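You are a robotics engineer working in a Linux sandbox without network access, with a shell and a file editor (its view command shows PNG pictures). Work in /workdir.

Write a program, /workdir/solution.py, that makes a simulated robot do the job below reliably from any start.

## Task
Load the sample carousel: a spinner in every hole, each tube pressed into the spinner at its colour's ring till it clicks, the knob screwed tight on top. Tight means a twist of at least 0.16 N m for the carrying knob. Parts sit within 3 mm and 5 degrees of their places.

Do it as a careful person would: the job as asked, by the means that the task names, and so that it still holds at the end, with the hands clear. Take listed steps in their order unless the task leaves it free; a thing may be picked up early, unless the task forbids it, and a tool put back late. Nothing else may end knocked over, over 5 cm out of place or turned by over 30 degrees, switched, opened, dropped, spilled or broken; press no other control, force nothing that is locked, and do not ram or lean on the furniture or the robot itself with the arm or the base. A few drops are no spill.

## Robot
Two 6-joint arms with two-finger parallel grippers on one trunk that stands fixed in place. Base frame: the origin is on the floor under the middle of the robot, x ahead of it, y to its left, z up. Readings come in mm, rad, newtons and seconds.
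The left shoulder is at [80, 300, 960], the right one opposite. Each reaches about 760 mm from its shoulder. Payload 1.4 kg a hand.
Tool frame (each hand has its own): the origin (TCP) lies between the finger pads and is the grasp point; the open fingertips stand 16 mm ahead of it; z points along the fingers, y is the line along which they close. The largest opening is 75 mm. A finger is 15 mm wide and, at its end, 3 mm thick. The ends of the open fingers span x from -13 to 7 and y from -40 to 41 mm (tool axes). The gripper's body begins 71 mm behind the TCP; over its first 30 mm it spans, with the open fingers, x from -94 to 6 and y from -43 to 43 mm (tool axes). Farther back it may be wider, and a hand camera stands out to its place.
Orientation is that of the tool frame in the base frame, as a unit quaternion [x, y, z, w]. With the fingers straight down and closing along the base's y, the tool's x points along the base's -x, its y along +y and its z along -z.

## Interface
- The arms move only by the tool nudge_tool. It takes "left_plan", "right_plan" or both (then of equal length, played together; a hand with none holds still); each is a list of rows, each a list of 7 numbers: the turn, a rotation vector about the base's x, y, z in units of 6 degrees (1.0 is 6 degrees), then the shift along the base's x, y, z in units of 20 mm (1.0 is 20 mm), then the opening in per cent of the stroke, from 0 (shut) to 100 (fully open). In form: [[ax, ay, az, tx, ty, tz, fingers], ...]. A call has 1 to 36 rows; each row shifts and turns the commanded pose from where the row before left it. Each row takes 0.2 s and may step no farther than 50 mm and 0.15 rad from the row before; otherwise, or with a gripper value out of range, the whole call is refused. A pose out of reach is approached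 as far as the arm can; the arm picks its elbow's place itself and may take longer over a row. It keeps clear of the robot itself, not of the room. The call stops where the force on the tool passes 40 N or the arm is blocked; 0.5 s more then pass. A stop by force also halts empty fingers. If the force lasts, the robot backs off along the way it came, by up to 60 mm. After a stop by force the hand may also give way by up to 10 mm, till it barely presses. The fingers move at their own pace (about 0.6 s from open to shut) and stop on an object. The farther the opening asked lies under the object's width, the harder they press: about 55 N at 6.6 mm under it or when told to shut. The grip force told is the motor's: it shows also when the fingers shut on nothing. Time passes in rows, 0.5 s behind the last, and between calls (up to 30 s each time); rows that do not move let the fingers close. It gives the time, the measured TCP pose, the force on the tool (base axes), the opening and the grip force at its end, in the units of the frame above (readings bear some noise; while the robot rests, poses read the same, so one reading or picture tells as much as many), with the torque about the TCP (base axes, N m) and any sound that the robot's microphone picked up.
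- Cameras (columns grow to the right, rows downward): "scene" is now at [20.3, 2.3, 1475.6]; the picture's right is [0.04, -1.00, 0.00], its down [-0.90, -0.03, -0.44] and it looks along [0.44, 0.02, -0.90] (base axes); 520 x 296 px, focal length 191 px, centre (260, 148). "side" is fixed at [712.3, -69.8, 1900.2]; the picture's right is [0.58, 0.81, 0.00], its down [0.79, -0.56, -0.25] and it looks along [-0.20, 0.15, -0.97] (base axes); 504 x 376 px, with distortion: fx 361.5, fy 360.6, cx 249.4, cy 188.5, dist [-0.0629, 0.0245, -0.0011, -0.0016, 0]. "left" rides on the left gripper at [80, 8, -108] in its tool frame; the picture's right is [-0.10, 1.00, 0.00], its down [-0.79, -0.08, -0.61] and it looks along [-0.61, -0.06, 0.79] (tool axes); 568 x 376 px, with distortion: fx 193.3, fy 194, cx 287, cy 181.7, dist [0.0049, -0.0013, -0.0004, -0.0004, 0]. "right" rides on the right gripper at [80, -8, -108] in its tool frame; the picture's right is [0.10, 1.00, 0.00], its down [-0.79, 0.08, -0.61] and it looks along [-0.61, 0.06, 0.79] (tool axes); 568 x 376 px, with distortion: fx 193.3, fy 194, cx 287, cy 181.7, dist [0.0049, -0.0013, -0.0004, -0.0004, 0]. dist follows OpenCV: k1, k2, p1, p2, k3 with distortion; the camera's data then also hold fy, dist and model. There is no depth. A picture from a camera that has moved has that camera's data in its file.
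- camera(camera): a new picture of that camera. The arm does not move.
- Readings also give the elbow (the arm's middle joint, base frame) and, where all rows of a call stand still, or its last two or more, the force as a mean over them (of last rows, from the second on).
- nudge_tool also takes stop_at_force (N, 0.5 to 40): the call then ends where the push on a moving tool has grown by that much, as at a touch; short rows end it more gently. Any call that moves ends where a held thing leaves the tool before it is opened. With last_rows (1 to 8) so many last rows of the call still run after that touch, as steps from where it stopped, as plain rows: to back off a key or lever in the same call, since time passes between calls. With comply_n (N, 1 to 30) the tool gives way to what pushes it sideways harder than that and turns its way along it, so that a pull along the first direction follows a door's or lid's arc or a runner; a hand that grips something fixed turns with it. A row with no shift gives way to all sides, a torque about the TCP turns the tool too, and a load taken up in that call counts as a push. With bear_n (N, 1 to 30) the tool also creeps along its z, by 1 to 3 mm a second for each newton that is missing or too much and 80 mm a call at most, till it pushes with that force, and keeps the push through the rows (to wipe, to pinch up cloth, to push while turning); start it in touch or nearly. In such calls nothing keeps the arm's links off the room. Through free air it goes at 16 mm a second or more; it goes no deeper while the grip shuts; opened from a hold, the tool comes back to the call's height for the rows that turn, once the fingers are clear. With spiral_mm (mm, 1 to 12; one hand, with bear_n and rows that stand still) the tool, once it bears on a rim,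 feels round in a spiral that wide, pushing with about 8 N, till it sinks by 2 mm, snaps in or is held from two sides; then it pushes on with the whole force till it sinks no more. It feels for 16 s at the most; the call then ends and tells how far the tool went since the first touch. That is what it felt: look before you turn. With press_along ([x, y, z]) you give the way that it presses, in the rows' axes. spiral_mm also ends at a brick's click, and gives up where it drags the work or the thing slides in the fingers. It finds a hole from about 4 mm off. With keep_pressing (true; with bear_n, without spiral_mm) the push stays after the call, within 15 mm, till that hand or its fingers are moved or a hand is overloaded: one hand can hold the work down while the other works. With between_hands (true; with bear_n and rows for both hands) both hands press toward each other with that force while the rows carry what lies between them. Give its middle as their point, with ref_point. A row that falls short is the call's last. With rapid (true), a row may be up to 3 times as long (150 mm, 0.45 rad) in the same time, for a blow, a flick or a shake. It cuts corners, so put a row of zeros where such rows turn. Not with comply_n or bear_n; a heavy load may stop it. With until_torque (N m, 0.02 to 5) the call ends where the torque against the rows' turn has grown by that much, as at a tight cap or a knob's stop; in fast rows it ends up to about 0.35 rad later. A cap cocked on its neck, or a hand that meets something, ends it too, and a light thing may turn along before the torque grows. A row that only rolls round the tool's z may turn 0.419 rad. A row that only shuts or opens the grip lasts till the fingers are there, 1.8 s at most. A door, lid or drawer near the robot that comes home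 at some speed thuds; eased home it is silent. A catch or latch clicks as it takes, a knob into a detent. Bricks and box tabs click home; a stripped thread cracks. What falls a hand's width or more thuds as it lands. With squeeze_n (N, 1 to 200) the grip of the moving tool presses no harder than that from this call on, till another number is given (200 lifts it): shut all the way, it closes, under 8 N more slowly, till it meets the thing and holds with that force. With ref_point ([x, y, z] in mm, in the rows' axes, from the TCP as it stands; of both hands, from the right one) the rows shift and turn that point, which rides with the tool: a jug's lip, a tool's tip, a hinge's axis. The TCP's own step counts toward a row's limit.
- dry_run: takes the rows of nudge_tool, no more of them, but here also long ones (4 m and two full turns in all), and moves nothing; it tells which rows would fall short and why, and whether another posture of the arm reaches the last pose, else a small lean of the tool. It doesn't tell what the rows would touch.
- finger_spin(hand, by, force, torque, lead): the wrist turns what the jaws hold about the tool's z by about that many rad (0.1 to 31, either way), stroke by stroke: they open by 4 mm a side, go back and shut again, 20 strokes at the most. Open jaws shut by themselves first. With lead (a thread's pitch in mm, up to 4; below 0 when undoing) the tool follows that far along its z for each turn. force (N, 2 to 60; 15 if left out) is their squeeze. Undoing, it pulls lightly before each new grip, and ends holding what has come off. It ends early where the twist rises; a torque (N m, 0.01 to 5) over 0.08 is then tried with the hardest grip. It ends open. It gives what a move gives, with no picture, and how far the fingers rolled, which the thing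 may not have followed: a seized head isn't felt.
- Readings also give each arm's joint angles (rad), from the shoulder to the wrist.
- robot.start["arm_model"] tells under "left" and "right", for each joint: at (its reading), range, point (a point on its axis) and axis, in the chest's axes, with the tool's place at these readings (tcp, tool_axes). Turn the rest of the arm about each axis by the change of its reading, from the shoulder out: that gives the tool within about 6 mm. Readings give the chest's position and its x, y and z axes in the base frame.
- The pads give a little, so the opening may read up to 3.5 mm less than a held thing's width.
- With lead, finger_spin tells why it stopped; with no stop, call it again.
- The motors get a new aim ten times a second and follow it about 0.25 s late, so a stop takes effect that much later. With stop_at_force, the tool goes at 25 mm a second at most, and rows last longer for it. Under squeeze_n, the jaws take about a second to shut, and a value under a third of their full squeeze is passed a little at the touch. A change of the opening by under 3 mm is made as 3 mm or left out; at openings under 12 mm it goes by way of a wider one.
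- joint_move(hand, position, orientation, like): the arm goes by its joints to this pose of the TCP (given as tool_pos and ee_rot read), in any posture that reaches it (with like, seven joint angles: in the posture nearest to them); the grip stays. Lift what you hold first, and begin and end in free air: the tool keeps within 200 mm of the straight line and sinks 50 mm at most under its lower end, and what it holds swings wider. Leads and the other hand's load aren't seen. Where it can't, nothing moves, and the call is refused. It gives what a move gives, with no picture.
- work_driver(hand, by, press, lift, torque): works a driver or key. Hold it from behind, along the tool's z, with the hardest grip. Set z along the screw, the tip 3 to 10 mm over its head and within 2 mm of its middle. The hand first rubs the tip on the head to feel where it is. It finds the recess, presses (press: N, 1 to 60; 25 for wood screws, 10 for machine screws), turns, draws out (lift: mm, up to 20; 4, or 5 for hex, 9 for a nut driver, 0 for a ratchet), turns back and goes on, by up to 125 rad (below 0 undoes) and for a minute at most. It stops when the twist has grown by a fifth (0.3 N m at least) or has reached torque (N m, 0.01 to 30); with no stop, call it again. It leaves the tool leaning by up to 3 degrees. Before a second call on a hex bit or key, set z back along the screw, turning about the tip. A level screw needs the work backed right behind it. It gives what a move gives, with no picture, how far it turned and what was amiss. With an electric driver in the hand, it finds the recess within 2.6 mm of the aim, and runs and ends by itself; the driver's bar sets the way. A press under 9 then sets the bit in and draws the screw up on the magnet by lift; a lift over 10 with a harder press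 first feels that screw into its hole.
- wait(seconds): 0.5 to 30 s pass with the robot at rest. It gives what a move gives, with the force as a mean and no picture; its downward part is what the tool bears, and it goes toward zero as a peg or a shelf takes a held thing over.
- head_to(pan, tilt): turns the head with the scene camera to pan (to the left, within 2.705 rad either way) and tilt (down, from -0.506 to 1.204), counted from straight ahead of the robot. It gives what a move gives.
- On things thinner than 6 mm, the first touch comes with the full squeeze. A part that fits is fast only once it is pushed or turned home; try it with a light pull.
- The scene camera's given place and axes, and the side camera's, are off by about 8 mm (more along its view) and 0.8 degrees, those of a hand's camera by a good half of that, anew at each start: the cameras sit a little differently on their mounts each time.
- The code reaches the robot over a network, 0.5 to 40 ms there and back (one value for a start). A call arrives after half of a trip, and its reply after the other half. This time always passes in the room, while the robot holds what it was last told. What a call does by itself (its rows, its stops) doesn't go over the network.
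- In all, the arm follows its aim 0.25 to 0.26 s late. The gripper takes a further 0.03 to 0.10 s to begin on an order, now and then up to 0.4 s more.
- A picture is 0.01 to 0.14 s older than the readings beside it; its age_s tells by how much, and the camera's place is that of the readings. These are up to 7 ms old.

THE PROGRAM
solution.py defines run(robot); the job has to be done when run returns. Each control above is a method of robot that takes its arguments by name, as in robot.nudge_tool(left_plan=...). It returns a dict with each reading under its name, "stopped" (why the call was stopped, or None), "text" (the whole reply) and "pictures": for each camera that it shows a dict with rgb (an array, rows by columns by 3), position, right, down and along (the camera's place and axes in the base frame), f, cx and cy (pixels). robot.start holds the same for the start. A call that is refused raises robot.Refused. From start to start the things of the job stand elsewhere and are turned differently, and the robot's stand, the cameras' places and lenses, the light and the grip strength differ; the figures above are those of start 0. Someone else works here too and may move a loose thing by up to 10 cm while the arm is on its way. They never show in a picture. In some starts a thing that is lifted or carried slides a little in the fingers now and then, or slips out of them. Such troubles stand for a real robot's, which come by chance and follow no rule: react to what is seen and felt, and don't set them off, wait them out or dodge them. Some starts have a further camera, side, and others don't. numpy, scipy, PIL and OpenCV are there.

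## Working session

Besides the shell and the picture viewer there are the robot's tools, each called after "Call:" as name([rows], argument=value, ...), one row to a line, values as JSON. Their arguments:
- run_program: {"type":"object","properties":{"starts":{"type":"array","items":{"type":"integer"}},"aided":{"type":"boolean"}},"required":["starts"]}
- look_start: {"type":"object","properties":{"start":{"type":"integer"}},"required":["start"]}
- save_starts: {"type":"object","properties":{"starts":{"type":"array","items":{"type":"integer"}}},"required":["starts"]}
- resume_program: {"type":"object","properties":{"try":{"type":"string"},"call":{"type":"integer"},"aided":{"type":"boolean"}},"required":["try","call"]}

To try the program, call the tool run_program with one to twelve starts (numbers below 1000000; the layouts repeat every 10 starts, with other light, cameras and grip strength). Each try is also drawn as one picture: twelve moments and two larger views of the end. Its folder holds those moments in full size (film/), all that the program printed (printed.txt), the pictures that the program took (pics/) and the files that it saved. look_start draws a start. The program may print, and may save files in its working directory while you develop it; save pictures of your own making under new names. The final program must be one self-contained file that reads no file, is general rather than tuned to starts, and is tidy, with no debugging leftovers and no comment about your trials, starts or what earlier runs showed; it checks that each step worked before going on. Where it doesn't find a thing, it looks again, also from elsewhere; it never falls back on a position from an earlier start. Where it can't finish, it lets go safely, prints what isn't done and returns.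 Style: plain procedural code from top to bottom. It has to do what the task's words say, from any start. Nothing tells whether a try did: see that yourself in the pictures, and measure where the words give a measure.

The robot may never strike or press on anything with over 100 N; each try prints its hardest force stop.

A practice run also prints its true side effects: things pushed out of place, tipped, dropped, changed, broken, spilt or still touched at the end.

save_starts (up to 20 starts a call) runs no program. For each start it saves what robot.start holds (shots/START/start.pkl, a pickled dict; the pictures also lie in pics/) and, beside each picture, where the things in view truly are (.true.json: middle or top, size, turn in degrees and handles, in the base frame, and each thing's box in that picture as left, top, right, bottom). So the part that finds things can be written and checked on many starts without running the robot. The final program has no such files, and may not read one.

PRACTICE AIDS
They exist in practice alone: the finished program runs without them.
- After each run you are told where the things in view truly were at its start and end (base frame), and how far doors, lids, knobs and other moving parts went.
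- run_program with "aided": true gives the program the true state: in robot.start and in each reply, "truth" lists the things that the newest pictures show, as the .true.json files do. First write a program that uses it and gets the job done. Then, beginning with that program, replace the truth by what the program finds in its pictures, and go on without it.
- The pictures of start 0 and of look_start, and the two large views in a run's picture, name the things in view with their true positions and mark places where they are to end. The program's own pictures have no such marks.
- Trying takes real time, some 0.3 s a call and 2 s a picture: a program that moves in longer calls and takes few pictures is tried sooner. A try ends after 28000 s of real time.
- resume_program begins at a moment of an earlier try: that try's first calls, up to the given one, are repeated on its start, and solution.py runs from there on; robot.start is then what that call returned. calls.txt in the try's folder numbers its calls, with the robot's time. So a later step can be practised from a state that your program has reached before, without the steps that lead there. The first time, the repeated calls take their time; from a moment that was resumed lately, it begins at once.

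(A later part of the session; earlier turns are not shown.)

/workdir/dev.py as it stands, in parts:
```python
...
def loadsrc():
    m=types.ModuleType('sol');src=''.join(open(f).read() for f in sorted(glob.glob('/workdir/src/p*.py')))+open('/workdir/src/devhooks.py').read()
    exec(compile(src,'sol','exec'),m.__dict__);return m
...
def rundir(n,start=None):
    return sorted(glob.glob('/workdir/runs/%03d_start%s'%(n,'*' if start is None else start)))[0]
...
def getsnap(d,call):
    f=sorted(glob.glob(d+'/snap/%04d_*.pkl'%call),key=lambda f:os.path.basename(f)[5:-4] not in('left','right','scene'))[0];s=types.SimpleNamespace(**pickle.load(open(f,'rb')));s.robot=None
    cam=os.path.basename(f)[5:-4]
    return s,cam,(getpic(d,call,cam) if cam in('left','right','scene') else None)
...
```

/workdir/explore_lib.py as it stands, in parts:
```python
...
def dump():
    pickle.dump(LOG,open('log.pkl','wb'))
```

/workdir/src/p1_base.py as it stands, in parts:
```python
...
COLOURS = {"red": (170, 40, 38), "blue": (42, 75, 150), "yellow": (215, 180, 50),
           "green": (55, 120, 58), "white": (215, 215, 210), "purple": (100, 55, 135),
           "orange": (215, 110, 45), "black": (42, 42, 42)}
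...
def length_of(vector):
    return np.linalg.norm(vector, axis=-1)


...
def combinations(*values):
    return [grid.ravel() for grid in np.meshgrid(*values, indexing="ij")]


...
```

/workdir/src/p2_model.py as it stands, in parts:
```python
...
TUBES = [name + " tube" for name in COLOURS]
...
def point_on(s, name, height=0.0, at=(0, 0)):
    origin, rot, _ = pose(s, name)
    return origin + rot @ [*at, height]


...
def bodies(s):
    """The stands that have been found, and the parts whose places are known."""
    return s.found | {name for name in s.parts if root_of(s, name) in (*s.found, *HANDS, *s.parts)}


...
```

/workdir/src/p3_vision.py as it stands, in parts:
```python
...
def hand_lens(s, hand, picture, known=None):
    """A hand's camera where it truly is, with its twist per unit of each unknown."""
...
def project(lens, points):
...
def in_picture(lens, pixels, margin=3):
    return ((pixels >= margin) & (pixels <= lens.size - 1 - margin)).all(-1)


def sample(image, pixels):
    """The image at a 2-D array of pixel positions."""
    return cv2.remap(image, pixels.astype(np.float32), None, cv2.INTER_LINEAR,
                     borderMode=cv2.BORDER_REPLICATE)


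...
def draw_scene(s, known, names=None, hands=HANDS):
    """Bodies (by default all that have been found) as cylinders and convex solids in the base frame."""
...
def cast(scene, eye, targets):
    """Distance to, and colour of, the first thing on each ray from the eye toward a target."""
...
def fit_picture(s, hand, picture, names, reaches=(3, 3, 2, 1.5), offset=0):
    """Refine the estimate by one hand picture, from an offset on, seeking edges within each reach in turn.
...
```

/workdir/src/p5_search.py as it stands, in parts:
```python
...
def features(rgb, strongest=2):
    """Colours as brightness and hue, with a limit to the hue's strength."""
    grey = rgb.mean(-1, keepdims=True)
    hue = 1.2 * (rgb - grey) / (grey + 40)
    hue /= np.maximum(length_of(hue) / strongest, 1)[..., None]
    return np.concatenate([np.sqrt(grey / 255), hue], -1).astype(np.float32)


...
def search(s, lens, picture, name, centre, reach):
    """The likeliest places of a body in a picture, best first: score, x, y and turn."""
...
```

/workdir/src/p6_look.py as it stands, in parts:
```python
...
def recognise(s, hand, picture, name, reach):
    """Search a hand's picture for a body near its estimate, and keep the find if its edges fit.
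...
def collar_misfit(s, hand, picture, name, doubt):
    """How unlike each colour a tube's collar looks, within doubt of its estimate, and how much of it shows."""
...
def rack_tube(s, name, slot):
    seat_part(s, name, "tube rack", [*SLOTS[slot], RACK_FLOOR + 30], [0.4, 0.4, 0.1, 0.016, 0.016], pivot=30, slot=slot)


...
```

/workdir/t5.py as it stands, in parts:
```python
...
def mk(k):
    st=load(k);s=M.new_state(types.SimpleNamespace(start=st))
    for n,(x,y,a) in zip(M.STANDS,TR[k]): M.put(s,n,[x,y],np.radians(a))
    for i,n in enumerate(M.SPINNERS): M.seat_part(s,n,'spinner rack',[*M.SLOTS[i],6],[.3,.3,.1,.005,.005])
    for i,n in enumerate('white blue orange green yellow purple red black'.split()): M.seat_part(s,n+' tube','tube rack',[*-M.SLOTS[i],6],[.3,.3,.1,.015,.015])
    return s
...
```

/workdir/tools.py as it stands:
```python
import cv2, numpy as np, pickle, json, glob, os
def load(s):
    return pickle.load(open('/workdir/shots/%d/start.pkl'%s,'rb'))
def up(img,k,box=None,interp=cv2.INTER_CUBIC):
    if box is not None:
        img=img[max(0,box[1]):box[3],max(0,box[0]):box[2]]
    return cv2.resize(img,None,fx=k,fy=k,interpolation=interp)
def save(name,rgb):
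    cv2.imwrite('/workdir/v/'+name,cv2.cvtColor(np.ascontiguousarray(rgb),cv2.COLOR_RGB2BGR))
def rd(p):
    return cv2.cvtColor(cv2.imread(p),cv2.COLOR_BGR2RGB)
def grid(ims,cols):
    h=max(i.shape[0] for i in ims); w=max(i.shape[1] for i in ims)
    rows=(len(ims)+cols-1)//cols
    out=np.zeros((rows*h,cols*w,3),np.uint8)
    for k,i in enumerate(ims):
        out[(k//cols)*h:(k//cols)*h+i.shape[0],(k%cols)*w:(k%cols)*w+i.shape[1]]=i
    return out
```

```bash
cd /workdir; grep -h " slot " runs/022_*/log.txt runs/024_*/log.txt | python -c "
import sys,re,numpy as np
rows=[]
for l in sys.stdin:
    w=l.split(); own=float(w[6]); v=np.array(l.split('[')[2].strip().strip(']').split(),float)
    nxt=v[1] if abs(v[0]-own)<.006 else v[0]
    rows.append((round(nxt-own,2),own,w[4]))
rows.sort();print(len(rows),rows[:14])"; grep -h "SEATED" runs/024_*/log.txt; grep -h "look left" runs/024_start37/log.txt | tail -3 | grep -o "knob:[0-9./]*\|ROOTS.*"; grep -h "recognise" runs/024_*/log.txt | cut -d' ' -f3- | cut -c1-110 | head -40
```

```text
120 [(np.float64(-0.17), 0.32, 'red'), (np.float64(-0.12), 0.26, 'red'), (np.float64(-0.09), 0.22, 'yellow'), (np.float64(-0.07), 0.16, 'green'), (np.float64(-0.07), 0.2, 'purple'), (np.float64(-0.07), 0.23, 'blue'), (np.float64(-0.06), 0.19, 'blue'), (np.float64(-0.06), 0.24, 'red'), (np.float64(-0.05), 0.22, 'purple'), (np.float64(-0.05), 0.23, 'red'), (np.float64(-0.04), 0.12, 'black'), (np.float64(-0.04), 0.22, 'red'), (np.float64(-0.04), 0.27, 'purple'), (np.float64(-0.03), 0.16, 'blue')]
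[88 211s] SEATED knob [  0.    25.     0.14 111.  ] [-0.28  0.24  0.22 -0.14 -0.18]
[109 288s] SEATED knob [  0.09 102.     0.19  31.  ] [ 0.29  0.16 -0.41 -0.08  0.22]
[178 512s] SEATED knob [ 0.95 62.    0.9  30.  ] [-0.   -0.06 -0.22  0.02 -0.02]
knob:0.00/84
ROOTS carousel:0.36/335 
knob:0.00/86
ROOTS carousel:0.35/331 
knob:0.00/84
ROOTS carousel:0.37/338 
recognise left carousel [  0.77 567.45  72.29   2.67] shares [0.96 0.96 0.96] of 396.00
recognise left carousel [  0.78 573.5   91.06   2.67] shares [0.91 0.9  0.9 ] of 407.00
recognise right carousel [  0.73 579.12  95.71   2.57] shares [0.92 0.92 0.28] of 415.00
recognise right tube rack [   0.66  491.45 -191.71    1.41] shares [0.9  0.9  0.91] of 91.00
recognise right tube rack [   0.48  490.75 -197.75    1.47] shares [0.8  0.79 0.8 ] of 91.00
recognise left spinner rack [  0.84 455.45 324.29   0.89] shares [0.74 0.75 0.75] of 649.00
recognise left spinner rack [  0.78 459.79 327.4    0.89] shares [0.75 0.75 0.76] of 640.00
recognise left knob [  0.77 399.45 128.29   0.  ] shares [1. 1. 1.] of 40.00
recognise left knob [  0.79 400.11 128.83   0.  ] shares [0.98 0.98 0.98] of 41.00
recognise left carousel [  0.67 610.75  36.69   2.88] shares [0.98 0.98 0.98] of 412.00
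recognise left carousel [  0.84 644.81  28.92   2.83] shares [0.89 0.89 0.89] of 390.00
recognise right carousel [  0.77 648.37  40.64   2.67] shares [0.91 0.91 0.59] of 424.00
recognise right tube rack [   0.62  518.75 -239.31    1.47] shares [0.81 0.81 0.81] of 96.00
recognise right tube rack [   0.49  512.51 -264.5     1.47] shares [0.6  0.61 0.6 ] of 89.00
recognise left spinner rack [  0.83 482.75 316.69   1.88] shares [0.74 0.73 0.73] of 658.00
recognise left spinner rack [  0.81 483.1  315.38   1.88] shares [0.66 0.66 0.65] of 657.00
recognise right knob [  0.9  454.75 -15.31   0.  ] shares [0.98 0.98 0.98] of 42.00
recognise right knob [  0.89 456.32 -18.23   0.  ] shares [0.98 0.98 0.98] of 42.00
recognise left carousel [  0.75 580.65  35.83   2.78] shares [0.97 0.97 0.97] of 409.00
recognise left carousel [  0.77 593.82  28.71   2.78] shares [0.89 0.89 0.89] of 406.00
recognise right carousel [  0.45 566.66  -0.66   2.83] shares [0.19 0.19 0.27] of 406.00
recognise right carousel [  0.4  550.66 -12.66   0.63] shares [0.14 0.12 0.14] of 344.00
recognise right carousel [  0.72 578.66  15.34   2.83] shares [0.93 0.93 0.93] of 399.00
recognise right tube rack [   0.68  480.65 -260.17    2.15] shares [0.85 0.85 0.86] of 103.00
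recognise right tube rack [   0.63  490.88 -258.94    2.2 ] shares [0.72 0.71 0.72] of 105.00
recognise left spinner rack [  0.87 472.65 303.83   1.47] shares [0.71 0.71 0.71] of 648.00
recognise left spinner rack [  0.85 472.07 306.87   1.47] shares [0.65 0.65 0.66] of 614.00
recognise right knob [  0.86 400.65 -40.17   0.  ] shares [0.9  0.93 0.93] of 40.00
recognise right knob [  0.86 403.5  -38.66   0.  ] shares [1. 1. 1.] of 40.00
recognise left carousel [  0.84 365.98 433.91   3.46] shares [0.96 0.96 0.96] of 410.00
recognise left carousel [  0.88 369.17 431.92   3.46] shares [0.91 0.9  0.9 ] of 415.00
recognise right carousel [  0.73 371.19 460.82   3.4 ] shares [0.86 0.86 0.86] of 327.00
recognise left tube rack [  0.56 461.98 161.91   1.94] shares [0.82 0.82 0.82] of 92.00
recognise left tube rack [  0.73 462.57 159.42   1.94] shares [0.95 0.95 0.95] of 106.00
recognise left spinner rack [   0.54 -154.02  861.91    2.36] shares [0.23 0.2  0.19] of 572.00
recognise left spinner rack [   0.52 -158.02  857.91    2.3 ] shares [0.19 0.17 0.18] of 616.00
recognise left spinner rack [  0.36 -90.02 857.91   0.73] shares [0.2 0.2 0.2] of 598.00
recognise left spinner rack [   0.23 -142.02  873.91    2.83] shares [0.18 0.15 0.13] of 469.00
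recognise left spinner rack [   0.56 -158.02  861.91    2.3 ] shares [0.25 0.22 0.23] of 590.00
recognise left spinner rack [   0.51 -162.02  853.91    2.51] shares [0.21 0.18 0.19] of 611.00
```

```bash
cd /workdir; cat > t36.py <<'E'
from dev import *
import re
M=loadsrc()
for st in (30,31,32,33,34,35,38,39):
    d=rundir(22,st);L=open(d+'/log.txt').read().split('\n');out=[]
    for i,l in enumerate(L):
        m=re.search(r'PLAN (\w+ tube) to \d (\w+)',l)
        if not m: continue
        calls=[]
        for k in L[i+1:]:
            if 'gripped' in k or 'PLAN' in k or 'SETBACK' in k: break
            if ' look '+m[2] in k: calls.append(int(k[1:].split()[0]))
        if len(calls)<2: continue
        s,cam,pic=getsnap(d,calls[1]);s1,_,pic=getsnap(d,calls[0])
        s1.x=s.x
        u,clear=M.collar_misfit(s1,cam,pic,m[1],1.5);k=M.TUBES.index(m[1]);o=u.copy();o[k]=9
        out.append('%s %.2f %s %.2f'%(m[1][:3],u[k],M.TUBES[o.argmin()][:3],o.min())+('' if clear>.9 else ' c%.1f'%clear))
    print(st,' | '.join(out))
E
python t36.py
```

```text
30 
31 gre 0.11 bla 0.24 | whi 0.05 bla 0.24 | yel 0.01 ora 0.31 | pur 0.17 bla 0.23 | blu 0.16 pur 0.39 | ora 0.10 yel 0.29 | red 0.14 ora 0.24 | bla 0.04 whi 0.25
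32 whi 0.07 bla 0.31 | gre 0.14 whi 0.14 | pur 0.38 whi 0.06 | yel 0.04 ora 0.29 | ora 0.01 red 0.32 | blu 0.17 pur 0.33 | bla 0.05 whi 0.26
33 gre 0.10 bla 0.30 | whi 0.05 bla 0.44 | yel 0.05 ora 0.31 | pur 0.13 bla 0.23 | blu 0.17 pur 0.42 | ora 0.06 yel 0.31 | red 0.11 ora 0.24 | bla 0.03 whi 0.16
34 gre 0.13 whi 0.32 | whi 0.05 bla 0.40 | yel 0.10 ora 0.39 | pur 0.17 bla 0.28 | blu 0.09 pur 0.46 | ora 0.09 yel 0.33 | red 0.15 ora 0.28 | bla 0.06 whi 0.22
35 whi 0.04 bla 0.27
38 gre 0.15 whi 0.30 | whi 0.04 bla 0.24 | yel 0.02 ora 0.32 | pur 0.14 bla 0.26 | blu 0.18 pur 0.41 | ora 0.05 yel 0.33 | red 0.14 ora 0.26 | bla 0.03 whi 0.19
39 gre 0.06 bla 0.43 | whi 0.04 bla 0.37 | yel 0.06 ora 0.38 | pur 0.11 blu 0.36 | blu 0.12 pur 0.41 | ora 0.08 yel 0.30 | red 0.13 ora 0.26
```

```bash
cd /workdir; cat > t36.py <<'E'
from dev import *
import re
M=loadsrc()
C={};ims=[]
for st in (31,32,33,34,38,39):
    d=rundir(22,st);L=open(d+'/log.txt').read().split('\n');row={}
    for i,l in enumerate(L):
        m=re.search(r'PLAN (\w+ tube) to \d (\w+)',l)
        if not m: continue
        calls=[]
        for k in L[i+1:]:
            if 'gripped' in k or 'PLAN' in k or 'SETBACK' in k: break
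            if ' look '+m[2] in k: calls.append(int(k[1:].split()[0]))
        if len(calls)<2: continue
        s,cam,pic=getsnap(d,calls[0]);M.fit_picture(s,cam,pic,sorted(M.bodies(s)))
        l=M.hand_lens(s,cam,pic);c=M.point_on(s,m[1],150);P=c+np.column_stack(M.combinations(*[np.linspace(-2,2,5)]*3))
        rgb=np.median(M.sample(pic['rgb'].astype('f4'),M.project(l,P)[None])[0],0);C.setdefault(m[1],[]).append(rgb)
        u=M.project(l,c[None])[0].round().astype(int);row[m[1]]=up(np.pad(pic['rgb'],((30,30),(30,30),(0,0)))[u[1]:u[1]+60,u[0]+10:u[0]+50][::-1,::-1],3)
    ims.append(np.hstack([row.get(n,np.zeros((180,120,3),'u1')) for n in M.TUBES]))
save('t36.png',np.vstack([np.hstack(ims[k:k+2]) for k in (0,2,4)]))
for n in M.TUBES:
    v=np.array(C[n]);print(n,M.COLOURS[n[:-5]],np.median(v,0).round(),'hue',M.features(v)[:,1:].mean(0),M.features(v)[:,1:].std(0),'model',M.features(np.array(M.COLOURS[n[:-5]],float))[1:],'bright',v.mean(1).round())
E
python t36.py
```

```text
red tube (170, 40, 38) [137.  50.  45.] hue [ 0.59 -0.28 -0.31] [0.04 0.02 0.02] model [ 0.85 -0.42 -0.44] bright [66. 77. 87. 85. 70.]
blue tube (42, 75, 150) [ 49.  75. 121.] hue [-0.3  -0.07  0.37] [0.04 0.01 0.05] model [-0.44 -0.13  0.57] bright [75. 56. 87. 92. 87. 78.]
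yellow tube (215, 180, 50) [126. 103.  33.] hue [ 0.35  0.16 -0.51] [0.05 0.02 0.05] model [ 0.42  0.2  -0.63] bright [ 79.  86. 107.  76.  86. 117.]
green tube (55, 120, 58) [59. 93. 54.] hue [-0.13  0.27 -0.13] [0.05 0.04 0.02] model [-0.23  0.43 -0.2 ] bright [65. 69. 56. 80. 81. 65.]
white tube (215, 215, 210) [145. 145. 138.] hue [ 0.01  0.02 -0.03] [0.03 0.01 0.03] model [ 0.01  0.01 -0.02] bright [107. 129. 183. 172. 113. 156.]
purple tube (100, 55, 135) [63. 49. 82.] hue [-0.02 -0.15  0.18] [0.04 0.07 0.08] model [ 0.03 -0.37  0.34] bright [68. 92. 55. 48. 63. 74.]
orange tube (215, 110, 45) [169.  96.  44.] hue [ 0.56 -0.07 -0.49] [0.03 0.01 0.02] model [ 0.67 -0.1  -0.58] bright [ 98.  78. 109. 125. 108.  95.]
black tube (42, 42, 42) [44. 48. 47.] hue [-0.01  0.01  0.  ] [0.03 0.01 0.03] model [0. 0. 0.] bright [38. 35. 54. 48. 48.]
```

View /workdir/v/t36.png

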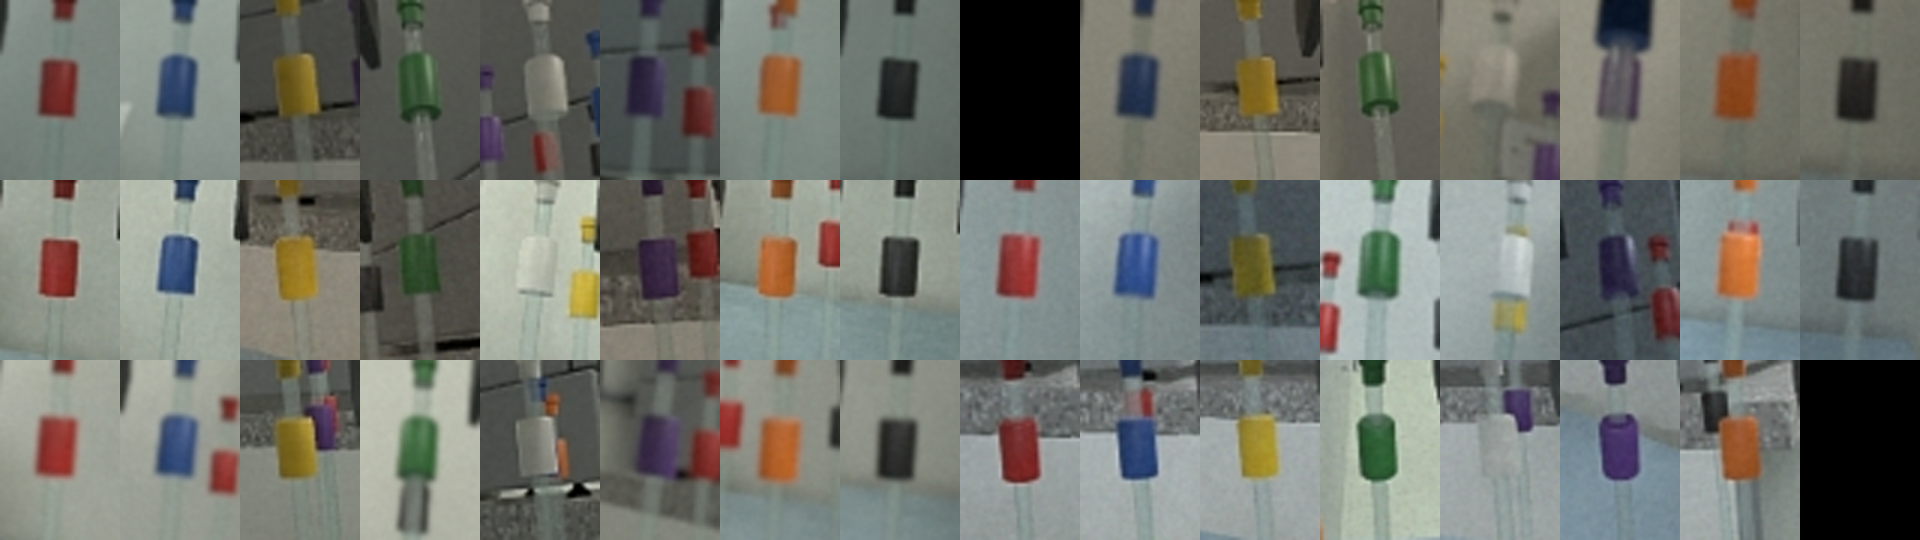

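```bash
cd /workdir; cat > t37.py <<'E'
from dev import *
import re,itertools
M=loadsrc()
V=[]
for d in sorted(glob.glob('runs/02[24]_*')):
    calls=[int(l[1:].split()[0]) for l in open(d+'/log.txt') if re.search(r'recognise \w+ tube rack',l)]
    views=[]
    for c in sorted(set(calls))[:4]:
        s,cam,pic=getsnap(d,c)
        if not s.parts.keys()&M.TUBES and M.recognise(s,cam,pic,'tube rack',90): views.append((s,cam,pic))
    if len(views)>=2:
        for s,_,_ in views[:2]:
            for slot,name in enumerate(M.TUBES): M.rack_tube(s,name,slot)
        V.append((d,views[:2]))
pickle.dump(V,open('/tmp/views.pkl','wb'))
E
python t37.py; cat > t38.py <<'E'
from dev import *
import itertools
from scipy.optimize import linear_sum_assignment
M=loadsrc();V=pickle.load(open('/tmp/views.pkl','rb'))
order='white blue orange green yellow purple red black'.split();T=np.array([list(M.COLOURS).index(c) for c in order])
def misfit(s,hand,picture,name,doubt,sats,pct,n):
    lens, centre = M.hand_lens(s, hand, picture), M.point_on(s, name, 150)
    points = centre + np.column_stack(M.combinations(*[np.linspace(-doubt, doubt, n)] * 2, [-2, 2]))
    pixels, depth = M.project(lens, points), M.cast(M.draw_scene(s, {}), lens.at, points)[0]
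    clear = M.in_picture(lens, pixels) & (depth > M.length_of(points - lens.at) - 20)
    shades = M.features(np.multiply.outer([0.4,0.5, 0.62, 0.78, 1.0], np.array(list(M.COLOURS.values()), float)))
    shades=np.vstack([shades*[1,a,a,a] for a in sats])
    seen = M.features(M.sample(picture["rgb"].astype(np.float32), pixels[None])[0])
    return np.percentile(M.length_of(seen[:, None, None] - shades).min(1), pct, axis=0), clear.mean()
for doubt,sats,pct,n in ((6,[1],15,5),(6,[.6,.8],15,5),(4,[.6,.8],15,5),(4,[.6,.8],30,5),(3,[.6,.8],30,5),(3,[.5,.7,.9],40,5)):
    out=[]
    for d,views in V:
        m=np.zeros((8,8))
        for s,cam,pic in views:
            for slot,name in enumerate(M.TUBES):
                u,c=misfit(s,cam,pic,name,doubt,sats,pct,n);m[slot]+=c**3*u
        t=min((T,T[::-1]),key=lambda t:m[range(8),t].sum());own=m[range(8),t].sum();alt=[]
        for k in range(8):
            mm=m.copy();mm[k,t[k]]=9;a,b=linear_sum_assignment(mm);alt.append(mm[a,b].sum()-own)
        out.append(min(alt))
    print(doubt,sats,pct,np.array(out))
E
python t38.py
```

```text
6 [1] 15 [0.58 0.7  0.5  0.66 0.54 0.67 0.6  0.77 0.66 0.33 0.63 0.59 0.49 0.67 0.7 ]
6 [0.6, 0.8] 15 [0.57 0.47 0.49 0.66 0.54 0.59 0.6  0.64 0.63 0.28 0.63 0.55 0.37 0.56 0.71]
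4 [0.6, 0.8] 15 [0.63 0.48 0.52 0.75 0.54 0.76 0.79 0.66 0.58 0.3  0.71 0.75 0.52 0.64 0.76]
4 [0.6, 0.8] 30 [0.67 0.5  0.5  0.84 0.51 0.79 0.9  0.72 0.6  0.3  0.82 0.83 0.46 0.61 0.76]
3 [0.6, 0.8] 30 [0.71 0.55 0.53 0.88 0.46 0.86 0.92 0.74 0.59 0.27 0.91 0.93 0.57 0.66 0.77]
3 [0.5, 0.7, 0.9] 40 [0.65 0.51 0.57 0.88 0.41 0.86 0.88 0.72 0.61 0.29 0.89 0.94 0.5  0.59 0.81]
```

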